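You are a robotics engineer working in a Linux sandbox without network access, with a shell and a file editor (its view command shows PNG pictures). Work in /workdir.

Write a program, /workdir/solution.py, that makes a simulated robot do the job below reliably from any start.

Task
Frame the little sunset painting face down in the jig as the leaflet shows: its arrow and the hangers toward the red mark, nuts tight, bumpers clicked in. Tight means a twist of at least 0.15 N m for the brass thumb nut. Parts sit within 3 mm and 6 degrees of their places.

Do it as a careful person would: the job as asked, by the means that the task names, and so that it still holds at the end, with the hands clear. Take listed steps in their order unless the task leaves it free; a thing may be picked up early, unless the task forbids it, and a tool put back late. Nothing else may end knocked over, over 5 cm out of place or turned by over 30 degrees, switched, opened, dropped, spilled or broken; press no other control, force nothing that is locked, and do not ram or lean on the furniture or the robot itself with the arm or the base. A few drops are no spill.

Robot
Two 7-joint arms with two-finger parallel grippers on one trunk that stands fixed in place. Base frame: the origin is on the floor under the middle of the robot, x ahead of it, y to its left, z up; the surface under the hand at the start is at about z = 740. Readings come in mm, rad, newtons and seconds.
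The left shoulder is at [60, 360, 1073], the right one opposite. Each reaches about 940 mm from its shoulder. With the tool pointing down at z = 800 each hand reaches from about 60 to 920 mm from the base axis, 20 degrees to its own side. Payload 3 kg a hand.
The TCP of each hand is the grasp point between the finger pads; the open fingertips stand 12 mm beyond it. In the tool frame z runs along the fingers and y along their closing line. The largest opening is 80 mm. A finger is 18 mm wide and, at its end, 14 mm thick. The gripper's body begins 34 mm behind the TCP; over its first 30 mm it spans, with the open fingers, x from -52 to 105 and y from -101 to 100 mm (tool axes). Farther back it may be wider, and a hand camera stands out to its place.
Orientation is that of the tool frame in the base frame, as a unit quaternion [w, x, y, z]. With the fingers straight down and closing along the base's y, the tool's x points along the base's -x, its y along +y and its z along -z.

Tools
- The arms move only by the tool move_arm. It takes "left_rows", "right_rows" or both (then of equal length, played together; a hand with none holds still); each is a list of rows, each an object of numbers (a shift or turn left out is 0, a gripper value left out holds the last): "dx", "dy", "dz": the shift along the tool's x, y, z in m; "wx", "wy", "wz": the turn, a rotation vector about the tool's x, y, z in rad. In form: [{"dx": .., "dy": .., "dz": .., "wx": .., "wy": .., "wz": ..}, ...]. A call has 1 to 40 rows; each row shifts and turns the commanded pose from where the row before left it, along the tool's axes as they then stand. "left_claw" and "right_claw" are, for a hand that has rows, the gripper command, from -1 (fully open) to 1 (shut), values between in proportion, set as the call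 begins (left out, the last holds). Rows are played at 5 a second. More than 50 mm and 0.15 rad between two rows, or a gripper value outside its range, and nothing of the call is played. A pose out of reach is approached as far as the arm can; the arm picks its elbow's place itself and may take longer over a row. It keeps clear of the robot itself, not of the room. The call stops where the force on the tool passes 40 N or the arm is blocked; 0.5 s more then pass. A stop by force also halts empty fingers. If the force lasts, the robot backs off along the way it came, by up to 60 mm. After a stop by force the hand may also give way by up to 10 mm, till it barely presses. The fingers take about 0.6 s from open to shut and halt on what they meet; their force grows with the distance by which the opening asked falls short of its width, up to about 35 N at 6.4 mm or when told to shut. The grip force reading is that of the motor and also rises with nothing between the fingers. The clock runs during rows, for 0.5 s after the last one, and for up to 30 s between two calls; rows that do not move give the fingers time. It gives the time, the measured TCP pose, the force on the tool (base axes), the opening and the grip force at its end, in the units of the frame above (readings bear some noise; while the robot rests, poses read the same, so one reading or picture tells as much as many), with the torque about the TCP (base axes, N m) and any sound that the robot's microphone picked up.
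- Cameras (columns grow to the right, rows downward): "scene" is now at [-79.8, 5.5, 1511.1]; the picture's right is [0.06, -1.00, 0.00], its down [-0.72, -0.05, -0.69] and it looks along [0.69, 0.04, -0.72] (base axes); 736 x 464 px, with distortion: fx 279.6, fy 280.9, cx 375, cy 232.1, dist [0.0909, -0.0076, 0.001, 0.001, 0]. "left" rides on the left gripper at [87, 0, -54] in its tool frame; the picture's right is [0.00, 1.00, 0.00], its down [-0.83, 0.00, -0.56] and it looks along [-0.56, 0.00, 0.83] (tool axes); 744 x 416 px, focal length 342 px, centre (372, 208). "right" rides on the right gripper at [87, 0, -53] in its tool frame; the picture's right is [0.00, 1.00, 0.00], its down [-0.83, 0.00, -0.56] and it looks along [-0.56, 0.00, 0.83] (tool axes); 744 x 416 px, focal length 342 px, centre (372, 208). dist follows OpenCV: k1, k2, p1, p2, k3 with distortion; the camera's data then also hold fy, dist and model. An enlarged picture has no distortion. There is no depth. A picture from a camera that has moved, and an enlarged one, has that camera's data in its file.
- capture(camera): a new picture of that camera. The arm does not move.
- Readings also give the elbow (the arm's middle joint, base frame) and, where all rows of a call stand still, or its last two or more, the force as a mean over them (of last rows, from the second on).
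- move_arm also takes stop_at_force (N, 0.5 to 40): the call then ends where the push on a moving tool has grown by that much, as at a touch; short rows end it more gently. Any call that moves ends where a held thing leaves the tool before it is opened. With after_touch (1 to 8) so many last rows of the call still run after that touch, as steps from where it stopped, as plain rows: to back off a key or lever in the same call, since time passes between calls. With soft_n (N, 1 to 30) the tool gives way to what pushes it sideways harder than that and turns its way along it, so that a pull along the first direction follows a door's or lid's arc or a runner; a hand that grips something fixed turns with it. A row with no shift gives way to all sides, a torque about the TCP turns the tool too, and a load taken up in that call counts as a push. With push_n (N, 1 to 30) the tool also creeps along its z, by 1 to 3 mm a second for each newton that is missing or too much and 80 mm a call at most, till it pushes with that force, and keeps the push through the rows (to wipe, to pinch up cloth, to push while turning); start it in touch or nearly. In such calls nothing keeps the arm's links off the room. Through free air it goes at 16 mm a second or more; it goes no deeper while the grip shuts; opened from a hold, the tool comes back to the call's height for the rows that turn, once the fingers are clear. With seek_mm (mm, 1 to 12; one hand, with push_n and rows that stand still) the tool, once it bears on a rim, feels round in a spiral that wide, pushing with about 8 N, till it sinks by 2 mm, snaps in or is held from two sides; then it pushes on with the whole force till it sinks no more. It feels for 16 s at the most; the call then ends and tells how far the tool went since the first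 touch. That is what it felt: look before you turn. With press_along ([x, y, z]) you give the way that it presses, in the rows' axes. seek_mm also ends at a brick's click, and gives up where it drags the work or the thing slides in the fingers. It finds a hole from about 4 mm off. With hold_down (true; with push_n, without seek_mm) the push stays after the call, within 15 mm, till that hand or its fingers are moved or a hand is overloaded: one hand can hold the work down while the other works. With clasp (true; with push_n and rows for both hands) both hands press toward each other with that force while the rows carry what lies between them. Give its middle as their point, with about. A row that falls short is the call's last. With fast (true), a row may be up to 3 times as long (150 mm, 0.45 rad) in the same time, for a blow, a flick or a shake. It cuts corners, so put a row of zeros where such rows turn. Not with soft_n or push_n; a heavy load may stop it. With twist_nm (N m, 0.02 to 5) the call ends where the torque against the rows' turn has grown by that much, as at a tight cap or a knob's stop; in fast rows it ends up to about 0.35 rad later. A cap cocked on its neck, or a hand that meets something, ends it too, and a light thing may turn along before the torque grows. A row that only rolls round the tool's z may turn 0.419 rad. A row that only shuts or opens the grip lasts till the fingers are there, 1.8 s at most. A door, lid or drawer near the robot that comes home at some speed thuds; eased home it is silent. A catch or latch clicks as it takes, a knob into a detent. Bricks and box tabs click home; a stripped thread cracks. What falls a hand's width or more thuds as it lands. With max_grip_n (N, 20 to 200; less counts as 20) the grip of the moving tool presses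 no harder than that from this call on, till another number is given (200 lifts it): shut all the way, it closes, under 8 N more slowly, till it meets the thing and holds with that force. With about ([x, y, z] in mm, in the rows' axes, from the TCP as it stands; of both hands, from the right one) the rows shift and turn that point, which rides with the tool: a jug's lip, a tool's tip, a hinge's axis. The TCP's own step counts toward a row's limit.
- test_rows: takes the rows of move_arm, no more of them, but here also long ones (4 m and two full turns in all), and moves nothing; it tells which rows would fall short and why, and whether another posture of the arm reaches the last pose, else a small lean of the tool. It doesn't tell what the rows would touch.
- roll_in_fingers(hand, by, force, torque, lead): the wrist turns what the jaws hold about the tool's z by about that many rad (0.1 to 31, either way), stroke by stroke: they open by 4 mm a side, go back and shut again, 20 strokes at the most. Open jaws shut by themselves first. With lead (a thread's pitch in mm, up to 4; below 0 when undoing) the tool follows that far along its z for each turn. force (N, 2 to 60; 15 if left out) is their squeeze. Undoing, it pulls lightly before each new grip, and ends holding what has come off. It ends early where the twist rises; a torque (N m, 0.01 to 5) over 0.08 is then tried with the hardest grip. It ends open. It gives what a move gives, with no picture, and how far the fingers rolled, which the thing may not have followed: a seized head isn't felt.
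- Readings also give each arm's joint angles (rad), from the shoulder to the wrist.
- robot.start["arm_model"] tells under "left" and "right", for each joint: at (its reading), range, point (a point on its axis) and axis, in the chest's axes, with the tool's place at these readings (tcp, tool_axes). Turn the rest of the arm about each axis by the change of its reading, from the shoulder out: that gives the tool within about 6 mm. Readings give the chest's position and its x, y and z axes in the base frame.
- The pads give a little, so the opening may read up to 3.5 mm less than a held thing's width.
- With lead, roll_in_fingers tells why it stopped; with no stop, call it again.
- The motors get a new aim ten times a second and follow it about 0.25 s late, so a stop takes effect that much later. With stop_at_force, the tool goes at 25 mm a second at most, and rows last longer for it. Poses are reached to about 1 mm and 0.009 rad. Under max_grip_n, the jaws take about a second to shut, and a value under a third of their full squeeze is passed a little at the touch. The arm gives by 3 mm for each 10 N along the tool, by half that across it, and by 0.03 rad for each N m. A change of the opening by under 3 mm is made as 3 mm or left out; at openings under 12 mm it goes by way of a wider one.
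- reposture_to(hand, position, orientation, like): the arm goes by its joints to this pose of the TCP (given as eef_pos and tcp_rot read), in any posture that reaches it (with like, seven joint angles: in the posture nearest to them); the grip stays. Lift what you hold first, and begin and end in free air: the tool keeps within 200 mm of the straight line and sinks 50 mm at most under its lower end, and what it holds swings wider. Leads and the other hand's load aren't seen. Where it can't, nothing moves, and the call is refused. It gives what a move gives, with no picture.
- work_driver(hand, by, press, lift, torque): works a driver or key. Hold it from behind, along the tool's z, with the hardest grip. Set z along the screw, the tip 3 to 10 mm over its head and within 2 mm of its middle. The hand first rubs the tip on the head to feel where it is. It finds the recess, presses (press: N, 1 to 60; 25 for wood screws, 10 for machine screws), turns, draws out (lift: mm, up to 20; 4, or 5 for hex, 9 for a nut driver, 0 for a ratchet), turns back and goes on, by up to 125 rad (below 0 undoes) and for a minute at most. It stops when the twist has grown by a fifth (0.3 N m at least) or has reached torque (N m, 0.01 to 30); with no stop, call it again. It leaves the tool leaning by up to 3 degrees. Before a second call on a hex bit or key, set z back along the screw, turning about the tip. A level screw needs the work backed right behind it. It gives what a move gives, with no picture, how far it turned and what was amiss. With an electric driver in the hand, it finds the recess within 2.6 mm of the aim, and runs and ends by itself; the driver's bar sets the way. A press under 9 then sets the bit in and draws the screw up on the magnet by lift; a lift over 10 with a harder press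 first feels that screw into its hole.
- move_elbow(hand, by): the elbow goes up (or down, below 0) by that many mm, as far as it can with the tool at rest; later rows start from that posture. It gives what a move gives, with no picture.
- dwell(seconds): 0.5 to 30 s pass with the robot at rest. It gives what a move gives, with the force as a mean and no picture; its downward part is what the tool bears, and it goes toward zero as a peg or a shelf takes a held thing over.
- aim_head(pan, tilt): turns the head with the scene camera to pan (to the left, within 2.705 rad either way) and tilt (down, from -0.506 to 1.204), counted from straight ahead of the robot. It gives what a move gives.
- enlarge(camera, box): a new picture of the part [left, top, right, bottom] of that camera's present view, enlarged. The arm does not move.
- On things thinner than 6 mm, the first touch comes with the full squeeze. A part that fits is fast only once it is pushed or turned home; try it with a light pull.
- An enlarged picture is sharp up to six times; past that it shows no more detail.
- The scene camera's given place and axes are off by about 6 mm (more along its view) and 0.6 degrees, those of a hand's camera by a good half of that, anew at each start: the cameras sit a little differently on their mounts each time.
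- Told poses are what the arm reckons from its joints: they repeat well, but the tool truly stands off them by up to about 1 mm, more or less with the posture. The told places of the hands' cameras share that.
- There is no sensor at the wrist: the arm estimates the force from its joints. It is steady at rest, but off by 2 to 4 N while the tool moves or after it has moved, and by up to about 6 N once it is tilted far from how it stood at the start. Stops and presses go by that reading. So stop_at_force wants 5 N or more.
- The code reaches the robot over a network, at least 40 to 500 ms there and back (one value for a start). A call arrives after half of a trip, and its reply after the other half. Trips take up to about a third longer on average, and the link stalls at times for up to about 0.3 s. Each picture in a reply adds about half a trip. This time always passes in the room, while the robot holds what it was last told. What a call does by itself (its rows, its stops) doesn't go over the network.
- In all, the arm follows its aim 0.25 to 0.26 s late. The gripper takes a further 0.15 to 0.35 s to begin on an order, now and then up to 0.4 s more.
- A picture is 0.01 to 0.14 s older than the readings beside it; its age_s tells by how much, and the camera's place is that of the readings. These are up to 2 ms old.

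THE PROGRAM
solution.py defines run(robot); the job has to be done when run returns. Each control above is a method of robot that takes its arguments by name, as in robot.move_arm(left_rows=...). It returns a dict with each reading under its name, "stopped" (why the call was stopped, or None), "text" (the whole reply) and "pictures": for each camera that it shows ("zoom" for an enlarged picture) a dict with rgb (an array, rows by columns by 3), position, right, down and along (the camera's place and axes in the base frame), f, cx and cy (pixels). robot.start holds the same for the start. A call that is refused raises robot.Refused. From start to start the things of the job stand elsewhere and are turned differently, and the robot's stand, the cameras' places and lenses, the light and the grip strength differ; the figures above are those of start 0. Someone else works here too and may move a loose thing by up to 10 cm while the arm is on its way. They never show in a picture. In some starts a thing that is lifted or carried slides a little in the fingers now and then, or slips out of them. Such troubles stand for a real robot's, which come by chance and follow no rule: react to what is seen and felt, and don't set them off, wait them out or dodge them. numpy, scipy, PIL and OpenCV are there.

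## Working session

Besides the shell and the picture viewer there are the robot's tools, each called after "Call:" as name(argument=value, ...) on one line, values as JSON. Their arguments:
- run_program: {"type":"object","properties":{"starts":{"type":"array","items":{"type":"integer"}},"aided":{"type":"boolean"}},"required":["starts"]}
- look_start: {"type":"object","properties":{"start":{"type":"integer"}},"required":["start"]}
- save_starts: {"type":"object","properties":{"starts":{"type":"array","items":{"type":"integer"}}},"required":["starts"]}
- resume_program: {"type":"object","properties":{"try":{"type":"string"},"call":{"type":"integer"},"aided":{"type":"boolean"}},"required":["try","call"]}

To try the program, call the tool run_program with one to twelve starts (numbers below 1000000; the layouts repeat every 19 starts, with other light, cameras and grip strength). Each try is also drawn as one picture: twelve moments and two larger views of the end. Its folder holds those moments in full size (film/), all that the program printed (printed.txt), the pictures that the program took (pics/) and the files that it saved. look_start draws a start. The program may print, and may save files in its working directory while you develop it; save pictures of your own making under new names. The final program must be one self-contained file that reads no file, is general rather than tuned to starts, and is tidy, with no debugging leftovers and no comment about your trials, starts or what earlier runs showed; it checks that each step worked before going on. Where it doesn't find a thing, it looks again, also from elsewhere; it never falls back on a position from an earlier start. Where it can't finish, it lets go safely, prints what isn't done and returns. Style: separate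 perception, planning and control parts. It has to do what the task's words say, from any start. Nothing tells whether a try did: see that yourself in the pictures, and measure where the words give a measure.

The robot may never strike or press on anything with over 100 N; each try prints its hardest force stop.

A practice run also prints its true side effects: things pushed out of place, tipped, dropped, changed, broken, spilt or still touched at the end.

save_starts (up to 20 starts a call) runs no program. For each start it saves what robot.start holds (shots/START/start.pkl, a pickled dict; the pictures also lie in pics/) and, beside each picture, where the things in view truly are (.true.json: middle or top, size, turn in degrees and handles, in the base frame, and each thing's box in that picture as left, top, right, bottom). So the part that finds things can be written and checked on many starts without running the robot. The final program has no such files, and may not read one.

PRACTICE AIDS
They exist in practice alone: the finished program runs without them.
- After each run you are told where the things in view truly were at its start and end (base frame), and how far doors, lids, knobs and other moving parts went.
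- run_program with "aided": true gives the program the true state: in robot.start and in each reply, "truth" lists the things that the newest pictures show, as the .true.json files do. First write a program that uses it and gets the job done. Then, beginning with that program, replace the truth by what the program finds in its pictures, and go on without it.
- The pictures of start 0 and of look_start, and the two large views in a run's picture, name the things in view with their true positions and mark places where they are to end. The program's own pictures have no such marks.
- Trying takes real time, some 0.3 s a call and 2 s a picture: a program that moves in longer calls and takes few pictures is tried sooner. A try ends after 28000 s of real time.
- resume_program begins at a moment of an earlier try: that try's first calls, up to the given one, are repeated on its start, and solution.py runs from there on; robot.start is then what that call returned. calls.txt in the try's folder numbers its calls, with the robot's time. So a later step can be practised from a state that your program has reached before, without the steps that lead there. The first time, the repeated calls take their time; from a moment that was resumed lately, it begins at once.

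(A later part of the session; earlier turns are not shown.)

```bash
cd /workdir && cat src/l_skills.py src/m_job.py
```

```text
# =============================================================================
# Control: taking parts, putting them down and building them in.
# =============================================================================

def changed_plan(plan, tool):
    """Takes note that a closer look has upset a plan. If that keeps happening, other poses are to be preferred."""
    plan.part.doubts += 1
    if plan.part.doubts > 2:
        plan.arm.mishaps.append(tool)


def take(crew, plan):
    """Picks a part up and lifts it clear. Returns False if it lies otherwise than planned for."""
    world, arm, part, grip = crew.world, plan.arm, plan.part, plan.grip
    planned = part.pose
    crew.travel(arm, part.pose @ grip.tool)
    arm.move(rest=1, opening=plan.opening)
    examine(world, arm, part, thorough=True)
    if (distance(part.pose, planned) > 6 or angle_apart(part.pose, planned) > 12
            or not world.admits(raised(part.pose @ grip.tool, 0.5), plan.opening, part)):
        changed_plan(plan, planned @ grip.tool)
        return False
    arm.move(raised(part.pose @ grip.tool, 40), rest=2)
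    examine(world, arm, part)
    tool = part.pose @ grip.tool
    drop = tool[2, 3] - arm.pose[2, 3]
    aim = raised(arm.aim, drop) @ inverse(raised(arm.pose, drop)) @ tool
    if arm.move(raised(aim, 25), aim, step=10, stop_at_force=12) and distance(arm.pose, tool) > 2.5:
        raise Setback(f"something is in the way of the {NAMES[part.shape]}", part.middle)
    offset = (inverse(arm.pose) @ tool)[:3, 3] * (1, 0, 1)
    arm.move(rest=1, opening=0)
    if abs(arm.opening + 1.2 - grip.width) > 3:
        arm.move(rest=1, opening=min(plan.opening, arm.opening + 6))
        raise Setback(f"the fingers missed the {NAMES[part.shape]}", part.middle)
    world.loose.remove(part)
    arm.load = Body(part.shape, shift(*offset) @ inverse(grip.tool))
    arm.lower(-70, step=20, rest=1)
    check_load(arm, arm.look(carry(arm.pose, arm.load.corners), 6))
    return True


def put_down(crew, plan):
    """Sets the load down at a free spot, and looks how it has come to lie."""
    world, arm, part = crew.world, plan.arm, plan.part
    tool = plan.goal @ plan.grip.tool
    crew.travel(arm, tool)
    arm.move(raised(tool, 25))
    arm.move(tool, step=5, stop_at_force=12, rest=1)
    body = arm.let_go(10)
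    part.pose, part.views = laid_flat(body, ground_under(body.middle, world.bodies(), world.table)).pose, []
    world.loose.append(part)
    arm.move(raised(arm.aim, 40), raised(placed(swing(tool[:3, 2], -Z) @ tool, tool[:3, 3]), 90), rest=2)
    examine(world, arm, part, thorough=True)


def unload(crew, arm):
    """Sets the load down on whatever lies under it. Returns it."""
    arm.lower(arm.pose[2, 3] - crew.world.table, step=5, stop_at_force=12)
    body = arm.let_go(20)
    arm.lower(-60, step=20)
    return body


def drag(crew, plan):
    """Draws a part along the ground, under the shut fingertips or between them."""
    world, arm, part, planned = crew.world, plan.arm, plan.part, plan.part.pose
    crew.travel(arm, plan.tool)
    arm.move(rest=1, opening=max(30, plan.opening))
    examine(world, arm, part, thorough=True)
    if distance(part.pose, planned) > 4 or angle_apart(part.pose, planned) > 12:
        return changed_plan(plan, plan.tool)
    tool = shift(*(part.pose - planned)[:3, 3]) @ plan.tool
    arm.mishaps.append(tool)
    arm.move(raised(tool, 25), opening=plan.opening, rest=2)
    arm.move(raised(tool, 6), step=10, rest=1, stop_at_force=12)
    arm.feel_down(tool[2, 3] - (0 if plan.opening else 3))
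    if plan.opening:
        arm.move(rest=1, opening=0)
    arm.move(shift(*plan.way + 1.5 * Z * bool(plan.opening)) @ arm.aim, step=4, rest=1, stop_at_force=22)
    arm.move(rest=1, opening=plan.opening)
    moved = Body(part.shape, shift(*(arm.pose - tool)[:2, 3]) @ part.pose)
    part.pose, part.views = laid_flat(moved, ground_under(moved.middle, world.bodies(part), world.table)).pose, []
    arm.lower(-80, step=20, rest=1)
    arm.move(rest=1, opening=max(30, plan.opening))
    examine(world, arm, part, thorough=True)


def hover(crew, plan, height):
    """Holds the load over its place and looks at both. Returns the tool's pose for that place."""
    world, arm = crew.world, plan.arm
    spin = inverse(world.goal(plan.place)) @ plan.goal
    arm.move(raised(plan.goal, height) @ inverse(arm.load.pose), rest=2)
    corners = arm.load.shape.corners
    view = arm.look(np.vstack([carry(arm.pose @ arm.load.pose, corners), carry(raised(plan.goal, 6), corners)]), 14)
    check_load(arm, view)
    sight_hosts(world, view, plan.place, [Body(arm.load.shape, view.tool @ arm.load.pose)])
    plan.goal = world.goal(plan.place) @ spin
    return plan.goal @ inverse(arm.load.pose)


NUT_SPAN = 33.0  # the opening of the fingers round a nut on its stud
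# For each kind of part, heights over its place: where it meets the rim, where it is surely in, where it is let go.
ENTRIES = {PEG: (13.0, 9.0, 7.0), PAINTING: (16.4, 2.5, -0.5), CLIP: (20.0, 14.5, 1.0),
           NUT: (14.3, 9.5, 6.5), BUMPER: (HOLE_DEPTH, 4.5, 3.0)}


def enter(crew, plan):
    """Brings the load into its pocket or hole, or onto its stud."""
    arm, shape = plan.arm, plan.part.shape
    rim, inside, release = ENTRIES[shape]
    crew.travel(arm, plan.goal @ inverse(arm.load.pose))
    for attempt in range(5):
        tool = hover(crew, plan, rim + 15)
        arm.move(raised(tool, rim + 4))
        arm.settle(raised(tool, rim + 3))
        entered = arm.feel_down(tool[2, 3] + inside)
        touched = arm.pose[2, 3] - tool[2, 3]
        if not entered and attempt >= (2 if shape is PEG else 0):
            arm.wiggle(7) if shape is PAINTING else arm.press(6, seek_mm=3)
            entered = arm.pose[2, 3] - tool[2, 3] < inside + 1.5
        if entered:
            arm.feel_down(tool[2, 3] + release)
            return
        if shape is not PAINTING:
            arm.correct_load(rim - touched)
    raise Setback(f"the {NAMES[shape]} does not go into its place", plan.goal[:3, 3])


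def clicks_home(arm):
    """Presses harder and harder till there is a snap. Returns whether there was one."""
    arm.link.sounds.clear()
    for force in (14, 21, 28):
        arm.press(force, rest=8)
        if any("snap" in sound or "click" in sound for sound in arm.link.sounds):
            return True
    return False


def seat(crew, plan):
    """Builds in a part other than a bar, and looks whether it is in its place."""
    world, arm, place, shape = crew.world, plan.arm, plan.place, plan.part.shape
    enter(crew, plan)
    clicked = shape is BUMPER and clicks_home(arm)
    if shape is BUMPER:
        arm.lower(-2)
    arm.let_go()
    world.built[place] = Body(shape, plan.goal)
    arm.lower(-60 if shape is PAINTING else -35, step=12, rest=2)
    sight_part(world, arm, place, 2.0 * (shape is NUT))
    if clicked:
        world.fast.add(place)


def seat_bar(crew, plan):
    """Lays a bar into the jig and slides it against the blocks."""
    world, arm, shape = crew.world, plan.arm, plan.part.shape

    def jig_shift(view, bar):
        """How the jig seems displaced from this posture of the arm."""
        return sighted(view, world.jig, [bar, *world.bodies(world.jig)]).body.pose @ inverse(world.jig.pose)

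    crew.travel(arm, plan.goal @ inverse(arm.load.pose))
    for tolerance in (2, 3, 4):
        arm.move(raised(plan.goal, 35) @ inverse(arm.load.pose), rest=2)
        view = arm.look()
        check_load(arm, view)
        tool = jig_shift(view, Body(shape, view.tool @ arm.load.pose)) @ plan.goal @ inverse(arm.load.pose)
        arm.move(raised(tool, 25))
        arm.settle(raised(tool, 24))
        arm.lower(arm.pose[2, 3] - tool[2, 3] + 1.5, step=3, stop_at_force=12)
        if arm.pose[2, 3] - tool[2, 3] < tolerance:
            break
    else:
        raise Setback(f"the {NAMES[shape]} does not go down into the jig", plan.goal[:3, 3])
    arm.move(shift(*-2 * plan.goal[:3, 1]) @ arm.aim, step=1, rest=1)
    arm.let_go(10)
    arm.lower(-45, step=15, rest=2)
    view = arm.look()
    local = jig_shift(view, Body(shape, plan.goal))
    match = sighted(view, Body(shape, local @ plan.goal), world.bodies(), about=(0.02, 0.02, 1))
    pose = inverse(local) @ match.body.pose
    if match.credit < 0.5:
        raise Setback(f"the {NAMES[shape]} is not in its place", plan.goal[:3, 3])
    if distance(pose, plan.goal) < 1.6 and angle_apart(pose, plan.goal) < 1:
        world.built[plan.place] = Body(shape, pose)
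    else:
        world.loose.append(Part(shape, pose))


@contextlib.contextmanager
def or_put_back(crew, plan):
    """If a step goes wrong with the part still in the hand, puts it back where it lay."""
    try:
        yield
    except Setback:
        plan.part.failures += 1
        plan.arm.mishaps.append(plan.part.pose @ plan.grip.tool)
        if plan.arm.load:
            plan.goal = plan.part.pose
            put_down(crew, plan)
        raise


def carry_out(crew, plan):
    """Takes a part where a plan says."""
    if isinstance(plan, Drag):
        return drag(crew, plan)
    with or_put_back(crew, plan):
        if take(crew, plan):
            (put_down if plan.place is None else seat_bar if plan.part.shape in BARS else seat)(crew, plan)


def press_home(crew, place):
    """Presses on a peg or a bumper with the tips of the shut fingers."""
    world, body = crew.world, crew.world.built[place]
    arm, tool = plan_upright(world, crew.arms, body.middle + (body.shape.high[2] + FINGER_TIP) * Z, 0, body)
    crew.travel(arm, tool)
    arm.move(raised(tool, 30), opening=0)
    arm.move(raised(tool, 3), step=10)
    if body.shape is PEG:
        arm.press(8, rest=4)
        arm.press(24, rest=6)
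    clicked = body.shape is BUMPER and clicks_home(arm)
    height = arm.pose[2, 3] - (world.goal(place)[2, 3] + body.shape.high[2] + FINGER_TIP)
    arm.lower(-35, step=12)
    arm.move(rest=2, opening=40)
    sight_part(world, arm, place)
    if height > 1.8 and not clicked:
        del world.built[place]
        raise Setback(f"the {NAMES[body.shape]} does not go home", body.middle)
    world.fast.add(place)


def square_clip(crew, side):
    """Turns a clip square to its bar, by shutting the fingers on its long end."""
    world, place = crew.world, ("clip", side)
    tools = [world.goal(place) @ grip.tool for grip in grips_from_above((21, 0, 1.5), (0, 180), 14)]
    leans = [angle_between(tool[:3, 2], -Z) for tool in tools]
    costs = np.array([arm.chain.solve(tools)[1] + leans for arm in crew.arms])
    a, t = np.unravel_index(costs.argmin(), costs.shape)
    arm, tool = crew.arms[a], tools[t]
    crew.travel(arm, tool)
    arm.move(raised(tool, 25), opening=26)
    arm.move(tool, step=8, stop_at_force=12)
    arm.move(rest=1, opening=0)
    arm.move(rest=1, opening=26)
    arm.lower(-35, step=12)


def run_down(arm, seat_point, height):
    """Screws a nut down from a height. Returns whether it came to hold well over the twist asked for."""
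    def come_to(level):
        plumb = swing(arm.aim[:3, 2], -Z) @ arm.aim
        arm.move(placed(plumb, seat_point + max(level, 0.5) * Z), step=12, opening=NUT_SPAN)

    stroke = 5.2
    for _ in range(math.ceil(max(height, 0) / 0.65) + 2):
        arm.roll(arm.roll_room()[0] + 0.35)
        come_to(height)
        arm.move(rest=1, opening=0)
        if abs(arm.opening - 20) > 3:
            arm.move(rest=1, opening=NUT_SPAN)
            raise Setback("the fingers missed the nut", seat_point)
        stopped = arm.roll(stroke, twist_nm=0.35)
        arm.move(rest=1, opening=NUT_SPAN)
        if stopped:
            break
        height -= THREAD_PITCH * stroke / (2 * math.pi)
    arm.roll(arm.roll_room().mean())
    for torque in (0.3, 0.3, 0.3, 0.25, 0.2):
        come_to(height)
        height -= 1.5
        if arm.screw(torque):
            return True
    return False


def tighten(crew, place):
    """Tightens a nut, with its clip square to the bar."""
    world, side, grip = crew.world, place[1], (3.5 + FINGER_TIP) * Z
    arm, tool = plan_upright(world, crew.arms, world.built[place].pose[:3, 3] + grip, NUT_SPAN, world.built[place])

    def inspect(height):
        """How high the nut stands, and how far its clip is turned."""
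        crew.travel(arm, tool)
        arm.move(raised(tool, 35), opening=NUT_SPAN, rest=2)
        return sight_part(world, arm, place, height), sight_skew(world, arm, side)

    height, skew = inspect(world.built[place].pose[2, 3] - world.goal(place)[2, 3] - 2)
    for tolerance in (4, 4.5, 5):
        if skew > 3:
            square_clip(crew, side)
            height, skew = inspect(height - 2)
        tight = run_down(arm, world.goal(place)[:3, 3] + grip, height)
        arm.lower(-35, step=12, opening=NUT_SPAN)
        height, skew = inspect(-1)
        if skew < tolerance:
            break
    else:
        raise Setback("the clip is not square yet")
    if height > 2.2 or not tight:
        raise Setback("the nut is not tight yet")
    world.fast.add(place)


def sight_painting(world, arm, painting):
    """Brings the pose of the painting on its rack up to date."""
    view = arm.look()
    match = fit(painting, [view], (4, 3, 2, 1.5, 1), lying(painting.pose, 0.1), world.screens(painting))
    if match.support < 0.4:
        world.loose.remove(painting)
        raise Setback("the painting is not where it was", painting.middle)
    painting.pose = match.body.pose


def hook_painting(crew, arm, painting, aside):
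    """Lifts the painting off its rack by its end."""
    world = crew.world
    crew.travel(arm, raised(hook_path(painting, aside)[0], 60))
    arm.move(rest=1, opening=80)
    for height in (40, 0):
        arm.move(raised(hook_path(painting, aside)[0], height), step=20, rest=2)
        sight_painting(world, arm, painting)
    path = hook_path(painting, aside)
    if arm.move(*path[:3], step=6, rest=1, stop_at_force=12):
        arm.move(path[1], path[0], step=10)
        raise Setback("something is in the way under the painting", painting.middle)
    arm.move(*path[3:], step=8)
    arm.move(rest=2, opening=0)
    if abs(arm.opening - PAINTING_THICKNESS) > 3:
        arm.move(rest=1, opening=80)
        arm.move(*path[::-1], step=8)
        raise Setback("the fingers missed the painting", painting.middle)
    world.loose.remove(painting)
    arm.load = Body(PAINTING, placed(np.round(inverse(path[-1]) @ painting.pose), (0, 8, 80)))
    arm.load.pose[0, 3] = (inverse(path[-1]) @ painting.pose)[0, 3]
    arm.lower(-120, step=20, rest=1)
    check_load(arm, arm.look())


def hand_over(crew, giver):
    """Turns the painting over and passes it to the other hand. Returns the grip of that hand."""
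    taker = crew.other(giver)
    pose, grip = plan_handover(crew.world, giver, taker)
    crew.swing(giver, pose)
    offered = Body(PAINTING, giver.pose @ giver.load.pose)
    crew.travel(taker, offered.pose @ grip.tool @ shift(z=-100), alone=False)
    taker.move(rest=1, opening=40)
    for back in (45, 0):
        view = taker.look()
        match = fit(offered, [view], (6, 4, 3, 2, 1.5, 1, 0.7), Prior(offered.pose, (5, 5, 5), (3, 3, 3)))
        giver.check_hold(None)
        offered = match.body
        taker.move(offered.pose @ grip.tool @ shift(z=-back), step=15, rest=2)
    offset = (inverse(taker.pose) @ offered.pose @ grip.tool)[:3, 3] * (1, 0, 1)
    taker.move(rest=1, opening=0)
    if abs(taker.opening + 1 - CROSSBAR) > 3:
        taker.move(rest=1, opening=40)
        taker.move(taker.aim @ shift(z=-100))
        raise Setback("the other hand missed the painting")
    taker.load = Body(PAINTING, shift(*offset) @ inverse(grip.tool))
    giver.let_go(35)
    giver.move(giver.aim @ shift(z=-120), step=25)
    return grip


# =============================================================================
# The job.
# =============================================================================

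class Stuck(Exception):
    """The job cannot be taken any further."""


def lift_painting(crew, painting):
    """Takes the painting off its rack, once nothing is in the way there or in the frame."""
    world = crew.world
    hook = plan_hook(world, crew.arms, painting)
    if hook is None:
        raise Setback("no finger gets under the painting", painting.middle)
    arm, aside, in_the_way = hook
    if in_the_way:
        return carry_out(crew, plan_for(world, crew.arms, in_the_way))
    rescan(crew, world.jig.pose[:3, 3], 130.0)
    if not world.strays() and painting in world.loose:
        hook_painting(crew, arm, painting, aside)


def frame_painting(crew, giver):
    """Turns over the painting that a hand holds by its end, and lays it into the frame."""
    world, place = crew.world, ("painting", 0)
    grip = hand_over(crew, giver)
    plan = Plan(Part(PAINTING, world.goal(place)), crew.other(giver), grip, CROSSBAR, place, world.goal(place))
    with or_put_back(crew, plan):
        seat(crew, plan)


def advance(crew):
    """Does the next thing that is due. Returns False when nothing is left to do."""
    world, arms = crew.world, crew.arms
    for arm in arms:
        if arm.load:
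            frame_painting(crew, arm)
            return True
    for place, body in world.built.items():
        if body.shape in PROUD and place not in world.fast:
            (tighten if body.shape is NUT else press_home)(crew, place)
            return True
    if world.step() is None:
        return False
    shape, places = world.step()
    parts = [part for part in world.loose if part.certain and part.shape is shape]
    if shape not in LIES and world.strays():
        carry_out(crew, plan_for(world, arms, world.strays()))
    elif not parts:
        if not search(crew, shape):
            raise Stuck(f"no {NAMES[shape]} is to be found")
    elif shape is PAINTING and not upright(parts[0]):
        lift_painting(crew, parts[0])
    else:
        carry_out(crew, plan_for(world, arms, parts, places))
    return True


def recover(crew, point):
    """After a setback: empties the hands, but for the painting held by its end, and looks round a point."""
    for arm in crew.arms:
        if arm.load and not (arm.load.shape is PAINTING and abs(arm.load.pose[1, 2]) > 0.7):
            point = unload(crew, arm).middle
    if point is not None and not any(arm.load for arm in crew.arms):
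        rescan(crew, point)


def build(crew):
    """Goes through the leaflet. After a setback it looks again, and goes on from what it finds."""
    setbacks, pending = 0, None
    for _ in range(200):
        try:
            if pending:
                pending, point = None, pending.point
                recover(crew, point)
            if not advance(crew):
                return
        except Setback as setback:
            print(f"Setback: {setback}.")
            setbacks, pending = setbacks + 1, setback
            if setbacks > 30:
                raise Stuck(setback) from setback
    raise Stuck("it takes too many moves")


def withdraw(crew):
    """Sets down whatever is still held, and takes both hands clear."""
    for arm in crew.arms:
        with contextlib.suppress(Setback, crew.link.robot.Refused):
            if arm.load:
                unload(crew, arm)
            crew.park(arm)


def undone(world):
    """What the job still lacks."""
    lacks = [(shape, place, world is not None and place in world.built) for shape, places in STEPS for place in places]
    return [f"{NAMES[shape]} not {'fast' if built else 'in place'}" for shape, place, built in lacks
            if not built or shape in PROUD and place not in world.fast]


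def run(robot):
    crew = Crew(robot)
    try:
        survey(crew)
        build(crew)
    except (Setback, Stuck, robot.Refused) as reason:
        print(f"Stopped: {reason}.")
    finally:
        withdraw(crew)
    lacks = undone(crew.world)
    print("Not done: " + ", ".join(lacks) + "." if lacks else "The painting is framed.")
```

```bash
cd /workdir && cat src/i_arm.py src/j_crew.py src/k_look.py
```

```text
# =============================================================================
# Control: the robot and its arms.
# =============================================================================

class Link:
    """The robot with its newest readings."""

    def __init__(self, robot):
        self.robot = robot
        self.readings = dict(robot.start)
        self.sounds = []

    def call(self, control, **arguments):
        reply = getattr(self.robot, control)(**arguments)
        self.readings.update(reply)
        self.sounds += [reply["heard"]] if reply.get("heard") else []
        return reply


class Arm:
    """One arm with its gripper and camera."""

    ROW_MM, ROW_DEGREES = 45.0, 8.0
    STICKING = np.array([1, 1, 1, 1, 4, 4, 5]) * 1e-3  # about how far each joint lags by friction, in rad

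    def __init__(self, link, side):
        self.link, self.side = link, side
        start = link.readings
        self.chain = Chain(start["arm_model"][side], from_axes(*start["chest axes"], start["chest position"]))
        self.mount = Mount()
        self.lens = start["pictures"][side]
        self.bias = np.zeros(3)  # from the told place of the tool to where its camera finds it
        self.aim = self.pose     # the pose last commanded
        self.load = None         # the thing held, with its pose in the tool's frame
        self.parked = False
        self.settled = False     # whether the gap between aim and pose is known for the present posture
        self.mishaps = []        # the poses of grips that came to nothing

    def reading(self, name):
        return np.array(self.link.readings[f"{self.side}_{name}"])

    @property
    def pose(self):
        pose = shift(*self.reading("eef_pos") + self.bias)
        pose[:3, :3] = Rotation.from_quat(np.roll(self.reading("tcp_rot"), -1)).as_matrix()
        return pose

    @property
    def joints(self):
        return self.reading("joint angles")

    @property
    def opening(self):
        return float(self.reading("grip_width"))

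    def rows_through(self, poses, step):
        rows, last = [], self.aim
        for pose in poses:
            whole = step_of(inverse(last) @ pose)
            count = max(1, math.ceil(max(np.linalg.norm(whole[:3]) / step,
                                         math.degrees(np.linalg.norm(whole[3:])) / self.ROW_DEGREES) - 1e-6))
            stops = [last @ nudge(whole * k / count) for k in range(count + 1)]
            rows += [step_of(inverse(a) @ b) for a, b in zip(stops, stops[1:])]
            last = pose
        names, scales = ("dx", "dy", "dz", "wx", "wy", "wz"), (1e-3,) * 3 + (1,) * 3
        return [dict(zip(names, (row * scales).tolist())) for row in rows]

    def move(self, *poses, step=ROW_MM, opening=None, rest=0, **options):
        """Goes straight through poses and stands still for some rows. Returns why it was stopped, or None."""
        rows = self.rows_through(poses, step) + [{"dz": 0.0}] * rest
        if opening is not None:
            options[f"{self.side}_claw"] = float(np.clip(1 - opening / 40, -1, 1))
        stopped = None
        while rows and not stopped:
            stopped = self.link.call("move_arm", **{f"{self.side}_rows": rows[:40]}, **options)["stopped"]
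            rows = rows[40:]
        self.aim = poses[-1] if poses else self.aim
        if stopped or "push_n" in options or distance(self.aim, self.pose) > 6 or angle_apart(self.aim, self.pose) > 3:
            self.aim = self.pose
        self.check_hold(stopped)
        return stopped

    def check_hold(self, stopped):
        """Notices when the load has left the fingers."""
        if self.load and stopped:
            self.link.call("dwell", seconds=1.0)
        if self.load and self.opening < 2.5:
            lost, self.load = Body(self.load.shape, self.pose @ self.load.pose), None
            raise Setback(f"the {NAMES[lost.shape]} slipped out of the fingers", lost.middle)

    def correct_load(self, height):
        """Takes note that the load hangs higher than thought, as a touch has shown."""
        self.load.pose = inverse(self.pose) @ raised(self.pose @ self.load.pose, np.clip(height, -4, 4))

    def let_go(self, spare=8.0):
        """Opens the fingers a little. Returns the body that they held."""
        body, self.load = Body(self.load.shape, self.pose @ self.load.pose), None
        self.move(rest=1, opening=self.opening + 1 + spare)
        return body

    def swing_to(self, joints, pose=None, splits=2):
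        """Goes to a posture, in several legs if the robot refuses to in one. Returns whether it got there."""
        pose = self.chain.forward(joints)[0][0] if pose is None else pose
        quaternion = np.roll(Rotation.from_matrix(pose[:3, :3]).as_quat(), 1)
        try:
            reply = self.link.call("reposture_to", hand=self.side, position=(pose[:3, 3] - self.bias).tolist(),
                                   orientation=quaternion.tolist(), like=joints.tolist())
        except self.link.robot.Refused:
            return (splits > 0 and self.swing_to((self.joints + joints) / 2, None, splits - 1)
                    and self.swing_to(joints, pose, splits - 1))
        self.aim, self.settled = self.pose, False
        self.check_hold(reply["stopped"])
        return not reply["stopped"] and distance(self.aim, pose) < 10

    def settle(self, pose, within=0.25, rounds=4):
        """Goes to a pose as exactly as it can. A dying wiggle frees the joints from their friction."""
        _, points, axes = self.chain.forward(self.joints)
        slopes = np.c_[np.cross(axes[0], self.pose[:3, 3] - points[0]) / 300, axes[0]].T
        swings = np.array(list(itertools.product((-1, 1), repeat=7))) * self.STICKING
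        own = swings @ (np.linalg.pinv(slopes) @ slopes)
        twist = slopes @ own[np.argmax(np.min(np.abs(own) / self.STICKING, axis=1))]
        twist = (twist.reshape(2, 3) * [[300], [1]] @ pose[:3, :3]).ravel()
        aim = pose @ inverse(self.pose) @ self.aim if self.settled else pose
        for _ in range(rounds):
            self.move(aim, *(aim @ nudge(twist * 2.5 * (-0.8) ** k) for k in range(10)), aim, rest=1)
            error = step_of(inverse(self.pose) @ pose)
            if np.linalg.norm((pose[:3, :3] @ error[:3])[:2]) < within and np.linalg.norm(error[3:]) < within / 50:
                break
            aim = self.aim @ nudge(error * (1, 1, 1, 0.6, 0.6, 0.6))
        self.settled = True

    def lower(self, depth, **options):
        """Goes straight down from where the tool was last told to be."""
        return self.move(raised(self.aim, -depth), **options)

    def roll(self, angle, step=0.4, rest=0, **options):
        """Turns the tool about its z by an angle in rad. Returns why it was stopped, or None."""
        count = max(1, math.ceil(abs(angle) / step))
        rows = [{"wz": angle / count}] * count + [{"wz": 0.0}] * rest
        stopped = self.link.call("move_arm", **{f"{self.side}_rows": rows}, **options)["stopped"]
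        self.aim = self.pose if stopped else self.aim @ turn(Z, math.degrees(angle))
        return stopped

    def screw(self, torque):
        """Turns a nut on between the fingers. Returns whether its twist rose to the torque."""
        reply = self.link.call("roll_in_fingers", hand=self.side, by=12, lead=THREAD_PITCH, force=30, torque=torque)
        self.aim = self.pose
        return "torque asked" in (reply["stopped"] or "")

    def roll_room(self):
        """How far the wrist can roll backward and forward, in rad."""
        sense = np.sign(self.chain.forward(self.joints)[2][0, 6] @ self.pose[:3, 2])
        return np.sort(sense * (self.chain.limits[6] - self.joints[6]))

    def feel_down(self, level):
        """Goes down to a height in short stages. Returns whether it got there without meeting anything."""
        while self.pose[2, 3] > level + 0.7:
            stopped = self.lower(min(2.5, self.pose[2, 3] - level), step=1.5, rest=1)
            if stopped or self.pose[2, 3] - self.aim[2, 3] > 2.2:
                return False
        return True

    def press(self, force, rest=3, **options):
        """Creeps straight down till the tool pushes with a force."""
        return self.move(rest=rest, push_n=force, press_along=(-self.pose[2, :3]).tolist(), **options)

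    def wiggle(self, force):
        """Pushes down with a force while the tool circles a little, and rolls to and fro."""
        here, turns = self.pose, np.linspace(0, 4 * math.pi, 24)
        poses = [shift(*(1 + a / 8) * np.array([math.cos(a), math.sin(a), 0])) @ here @ turn(Z, 0.6 * math.sin(2.5 * a))
                 for a in turns]
        self.aim = here
        self.move(*poses, here, rest=8, push_n=force, press_along=(-here[2, :3]).tolist())

    def look(self, points=None, margin=0.0):
        """A picture from the hand's camera: all of it, or enlarged to show points with a margin in mm."""
        if points is None:
            picture = self.link.call("capture", camera=self.side)["pictures"][self.side]
        else:
            picture = self.link.call("enlarge", camera=self.side, box=self.box(points, margin))["pictures"]["zoom"]
        view = View(picture, self.mount, self.opening)
        change = view.tool[:3, 3] - self.pose[:3, 3]
        self.bias, self.aim = self.bias + change, shift(*change) @ self.aim
        return view

    def box(self, points, margin):
        size = np.array(self.lens["rgb"].shape[1::-1], float)
        local = carry(inverse(self.pose @ inverse(self.mount.tool) @ self.mount.correction), points)
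        scale = self.lens["f"] / np.maximum(local[:, 2:], 20)
        pixels = local[:, :2] * scale + (self.lens["cx"], self.lens["cy"])
        low, high = np.clip([(pixels - margin * scale).min(0), (pixels + margin * scale).max(0)], 0, size)
        half = size * np.clip(np.max((high - low) / size), 1 / 6, 1) / 2
        middle = np.clip((low + high) / 2, half, size - half)
        return np.clip([middle - half, middle + half], 0, size).ravel().tolist()


class Crew:
    """Both arms, and how they get about over the table."""

    CRUISE = 135.0  # the tool's height over the table between two places

    def __init__(self, robot):
        self.link = Link(robot)
        self.arms = self.left, self.right = [Arm(self.link, side) for side in ("left", "right")]
        self.world = None

    def other(self, arm):
        return self.right if arm is self.left else self.left

    def cruising(self, pose):
        """The pose over this one at the height for travel."""
        return pose if self.world is None else raised(pose, max(0.0, self.world.table + self.CRUISE - pose[2, 3]))

    def rise(self, arm):
        if distance(self.cruising(arm.pose), arm.pose) > 10:
            arm.move(self.cruising(arm.pose))

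    def park(self, arm):
        if not arm.parked:
            self.swing(arm, shift(*arm.chain.points[0] * (1, 1.45, 1) + (270, 0, -20)) @ DOWN)
            arm.parked = True

    def travel(self, arm, pose, alone=True):
        """Takes the tool to the travel height over a pose, in the posture that suits that pose."""
        if alone:
            self.park(self.other(arm))
        arm.parked = False
        self.swing(arm, pose)

    def swing(self, arm, pose):
        target = self.cruising(pose)
        joints, strain = arm.chain.solve([pose, target])
        followed, reached = arm.chain.follow(target[None], joints[0], rounds=12)
        joints = followed[0] if reached[0] and np.isfinite(strain[0]) else joints[1]
        if distance(arm.pose, target) < 1 and angle_apart(arm.pose, target) < 1:
            return
        self.rise(arm)
        if self.free_swing(arm, joints) and arm.swing_to(joints, target):
            return
        for wrist in (arm.joints[6], joints[6]):
            arm.swing_to(np.r_[(arm.joints[0] + joints[0]) / 2, -0.15, 0, 2.2, 0, 0.8, wrist])
        if not arm.swing_to(joints, target):
            raise Setback(f"the {arm.side} arm does not get where it should")

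    def free_swing(self, arm, joints):
        """Whether the hand and its load stay clear of everything while the joints run to these angles."""
        if self.world is None:
            return True
        riders = [Body(PALM, np.eye(4)), Body(finger_shape(round(arm.opening)), np.eye(4))]
        riders += [arm.load] if arm.load else []
        tools = arm.chain.forward(np.linspace(arm.joints, joints, 16))[0]
        gaps = [min(self.world.clearance(Body(rider.shape, tool @ rider.pose), beyond=25) for rider in riders)
                for tool in tools]
        return min(gaps) >= min(gaps[0], gaps[-1], 25) - 3

    def view_of(self, arms, target, span, ways):
        """Takes one of the arms to look at a target. Returns the arm, or None if neither can."""
        arm, tool = plan_sight(self.world, arms, target, span, ways)
        if arm:
            try:
                self.travel(arm, tool)
            except Setback:
                return self.view_of([other for other in arms if other is not arm], target, span, ways)
            arm.move(tool, rest=2)
        return arm


# =============================================================================
# Control: looking about.
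# =============================================================================

def spot_jig(crew):
    """Looks for the jig from one place after another. Returns the view that shows it."""
    height = 750.0
    for arm, x, y, span, yaw in ((crew.left, 600, 100, 470, 0), (crew.right, 550, -100, 470, 0),
                                 (crew.left, 650, 250, 420, 180), (crew.right, 650, -250, 420, 180),
                                 (crew.left, 500, 400, 420, 0), (crew.right, 500, -400, 420, 0)):
        if crew.view_of([arm], (x, y, height), span, [(yaw, lean, abs(lean - 15) / 10) for lean in range(-25, 36, 10)]):
            view = arm.look()
            jig = find_jig(view, height)
            if jig:
                crew.world = World(jig)
                return view
    raise Setback("the jig is nowhere to be seen")


def spot_leaflet(crew):
    """Looks for the leaflet from one place after another. Returns it, or None."""
    jig = crew.world.jig
    for arm, aside, span, yaw in ((crew.left, 0, 420, 0), (crew.right, -60, 460, 20), (crew.left, 80, 460, -10)):
        if crew.view_of([arm], carry(jig.pose, (310, aside, 50)), span, slanting(yaw, 45)):
            leaflet = find_leaflet(arm.look(), jig)
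            if leaflet:
                return leaflet
    return None


def survey(crew):
    """Finds the jig, calibrates both cameras on it, and finds the other things."""
    tops, slants, fingers = [], [spot_jig(crew)], []
    world, jig = crew.world, crew.world.jig
    for arm, rows, sides in ((crew.left, (60, 400), ((-90, 35), (-25, 45))),
                             (crew.right, (-180, -420), ((90, 40), (25, 45)))):
        for x, y, yaw in ((-80, rows[0], 0), (-80, rows[1], 0), (100, rows[1], 180), (100, rows[0], 180)):
            if crew.view_of([arm], carry(jig.pose, (x, y, -7)), 330, from_above(yaw)):
                tops.append(arm.look())
        fingers.append(arm.look(carry(arm.pose, box_corners((-9, 9), (-56, 56), (-8, 11)))))
        for yaw, lean in sides:
            if crew.view_of([arm], jig.pose[:3, 3], 290, slanting(yaw, lean)):
                slants.append(arm.look())
    jig.pose = calibrate(jig, tops + slants).body.pose
    for view in fingers:
        calibrate_fingers(view)
    world.fixtures += filter(None, [spot_leaflet(crew), find_easel_kit(tops, jig)])
    take_stock(world, tops + slants, world.about_jig)
    world.span_table()
    for shape in (PAINTING, BOARD):
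        if world.missing(shape):
            search(crew, shape)
    settle_doubts(crew, LIES)


def take_stock(world, views, wanted):
    """Brings what is known of the loose things up to date at the places that are wanted."""
    for part in [part for part in world.loose if wanted(part.middle)]:
        screens = world.screens(part)
        showing = views_of(part.middle + 0.3 * Z * np.ptp(part.corners[:, 2]), views, screens)
        prior = Prior(part.pose, (2, 2, 1), (2, 2, 4))
        if not part.certain or showing and fit(part, showing, (2, 1.5, 1), prior, screens).credit < 0.45:
            world.loose.remove(part)
    if world.missing(PAINTING):
        painting = find_painting(views, world.table) or find_painting_back(views, world.bodies(), world.table)
        world.loose += [Part(PAINTING, painting.pose)] if painting else []
        if painting and world.missing(RACK):
            spot = (*painting.middle[:2], world.table)
            world.fixtures.append(set_down(RACK, turn(Z, heading(painting.pose[:3, 0])), spot))
    if world.missing(BOARD):
        world.fixtures += filter(None, [find_board(views, world.table, [world.jig, *world.screens()])])
    if any(world.missing(shape) for shape in BARS):
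        for match in find_bars(views, world.bodies(), world.table, wanted):
            if world.missing(match.body.shape) > 0:
                world.loose.append(Part(match.body.shape, match.body.pose, max(match.support, 0.6)))
    if any(world.missing(shape) > 0 for shape in LIES):
        for match in find_small(views, world.bodies(), world.table, wanted):
            support = match.support if world.missing(match.body.shape) > 0 else min(match.support, 0.5)
            world.loose.append(Part(match.body.shape, match.body.pose, support,
                                    views_of(match.body.middle - 6 * Z, views, world.screens(), 3)))


def rescan(crew, point, radius=165.0, yaws=(0, 180)):
    """Looks over the surroundings of a point again, from two sides."""
    world, views = crew.world, []
    point = np.r_[point[:2], ground_under(point, world.bodies(), world.table)]
    for yaw in yaws:
        arm = crew.view_of(crew.arms, point, 140 + 1.15 * radius, from_above(yaw))
        if arm:
            arm.move(rest=1, opening=80)
            views.append(arm.look(point[None], radius + 20))
    take_stock(world, views, lambda spot: math.dist(spot[:2], point[:2]) < radius and world.top.gap(spot[None])[0] < 30)
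    adopt(world, views)


def settle_doubts(crew, shapes):
    """Looks closely at what might be missing parts of these kinds."""
    world = crew.world
    while True:
        doubts = [part for part in world.loose
                  if not part.certain and part.shape in shapes and world.missing(part.shape) > 0]
        if not doubts:
            return
        point = max(doubts, key=lambda part: part.support).middle
        rescan(crew, point, 30.0)
        world.loose = [part for part in world.loose if part.certain or np.linalg.norm((part.middle - point)[:2]) > 30]


def search(crew, shape):
    """Looks for a missing part over the whole work place, and again from other sides. Returns whether one turned up."""
    world, missing = crew.world, crew.world.missing(shape)
    settle_doubts(crew, [shape])
    points = [carry(world.jig.pose, (x, y, 0)) for y in (-200, 0, -400, 200, 420) for x in (-90, 110)]
    for yaws, point in itertools.product(((40, 220), (-70, 110)), points):
        if world.missing(shape) < missing:
            break
        rescan(crew, point, 160.0, yaws)
        settle_doubts(crew, [shape])
    return world.missing(shape) < missing


def examine(world, arm, part, thorough=False):
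    """Looks closely at a loose part and brings its pose up to date."""
    view = arm.look(part.corners, 20 if thorough else 14)
    earlier = part.views if stance(part)[2] > 3 else []
    match = refit([view, *earlier], part, world.bodies(part), world.table, thorough)
    if match.credit < 0.5:
        world.loose.remove(part)
        raise Setback(f"the {NAMES[part.shape]} is not where it was", part.middle)
    part.pose, part.support, part.views = match.body.pose, max(match.support, 0.6), [view, *earlier[:2]]


def check_load(arm, view):
    """Finds how the held part truly sits in the fingers."""
    guess = Body(arm.load.shape, view.tool @ arm.load.pose)
    match = held(view, guess)
    if match.credit < 0.45 or match.body.pose[2, 2] > 0 and wrong_way_up(match.body, view):
        raise Setback(f"the {NAMES[guess.shape]} sits askew in the fingers", guess.middle)
    arm.load = Body(guess.shape, inverse(view.tool) @ alike(match.body, guess.pose))


def sight_hosts(world, view, place, screens):
    """Brings the bars round a place up to date, as they show from this posture of the arm."""
    for host in world.hosts(place):
        match = sighted(view, host, [*screens, *world.screens(host)])
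        host.pose = match.body.pose


def but_bars(screens):
    """The screens that can hide a place, which lies in or on the bars."""
    return [body for body in screens if body.shape not in BARS]


def found_in(world, views, place, body, height=0.0):
    """The body as it shows in a place, about so high over it, or None if it is not there."""
    goal = alike(Body(body.shape, world.goal(place)), body.pose)
    screens = world.screens(body)
    if body.shape in LIES and not coloured_top(Body(body.shape, goal), views, but_bars(screens)):
        return None
    if body.shape is PEG:
        return Body(PEG, goal)
    play, about = (0.3, (0.5, 0.5, 2)) if body.shape in PROUD else (1.0, (1, 1, 4))
    matches = [sighted(views[0], Body(body.shape, raised(goal, height + more)), screens, (play, play, 3), about)
               for more in ((0, 3, 6) if body.shape in PROUD else (0,))]
    match = max(matches, key=lambda match: match.merit)
    return match.body if match.support > 0.45 and world.sits(match.body, place) else None


def adopt(world, views):
    """Counts the parts that are due, and show in their places, as built in. Bars are laid anew instead."""
    shape, places = world.step() or (None, ())
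    for place in places if shape not in BARS else ():
        body = Body(shape, world.goal(place))
        showing = views_of(body.middle, views, but_bars(world.screens()))
        there = [part for part in world.loose if part.overlaps(body) or body.overlaps(part)]
        if shape in LIES:
            wrong = [part for part in there if part.certain and not world.sits(part, place)]
            body = showing and not wrong and found_in(world, showing, place, body)
        else:
            right = [part for part in there if part.shape is shape and world.sits(part, place)]
            body = right and Body(shape, right[0].pose)
        if body:
            world.loose = [part for part in world.loose if part not in there]
            world.built[place] = body


def sight_skew(world, arm, side):
    """Looks how far the clip under a nut is turned from square to its bar, in degrees."""
    nut, goal = world.built["nut", side], world.goal(("clip", side))
    view = arm.look(nut.corners, 30)
    square = placed(goal, (*nut.pose[:2, 3], goal[2, 3]))
    matches = [sighted(view, Body(CLIP, square @ turn(Z, yaw)), [nut], (1, 1, 0.02), (0.02, 0.02, 5))
               for yaw in range(-15, 16, 5)]
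    return abs(heading((inverse(goal) @ max(matches, key=lambda match: match.support).body.pose)[:3, 0]))


def sight_part(world, arm, place, height=0.0):
    """Looks at the part in a place, which should stand about so high over it. Returns how high it does."""
    body = world.built.pop(place)
    world.fast.discard(place)
    view = arm.look(body.corners, 22)
    sight_hosts(world, view, place, [body])
    found = found_in(world, [view], place, body, height)
    if found is None:
        raise Setback(f"the {NAMES[body.shape]} is not in its place", body.middle)
    world.built[place] = found
    return found.pose[2, 3] - world.goal(place)[2, 3]
```

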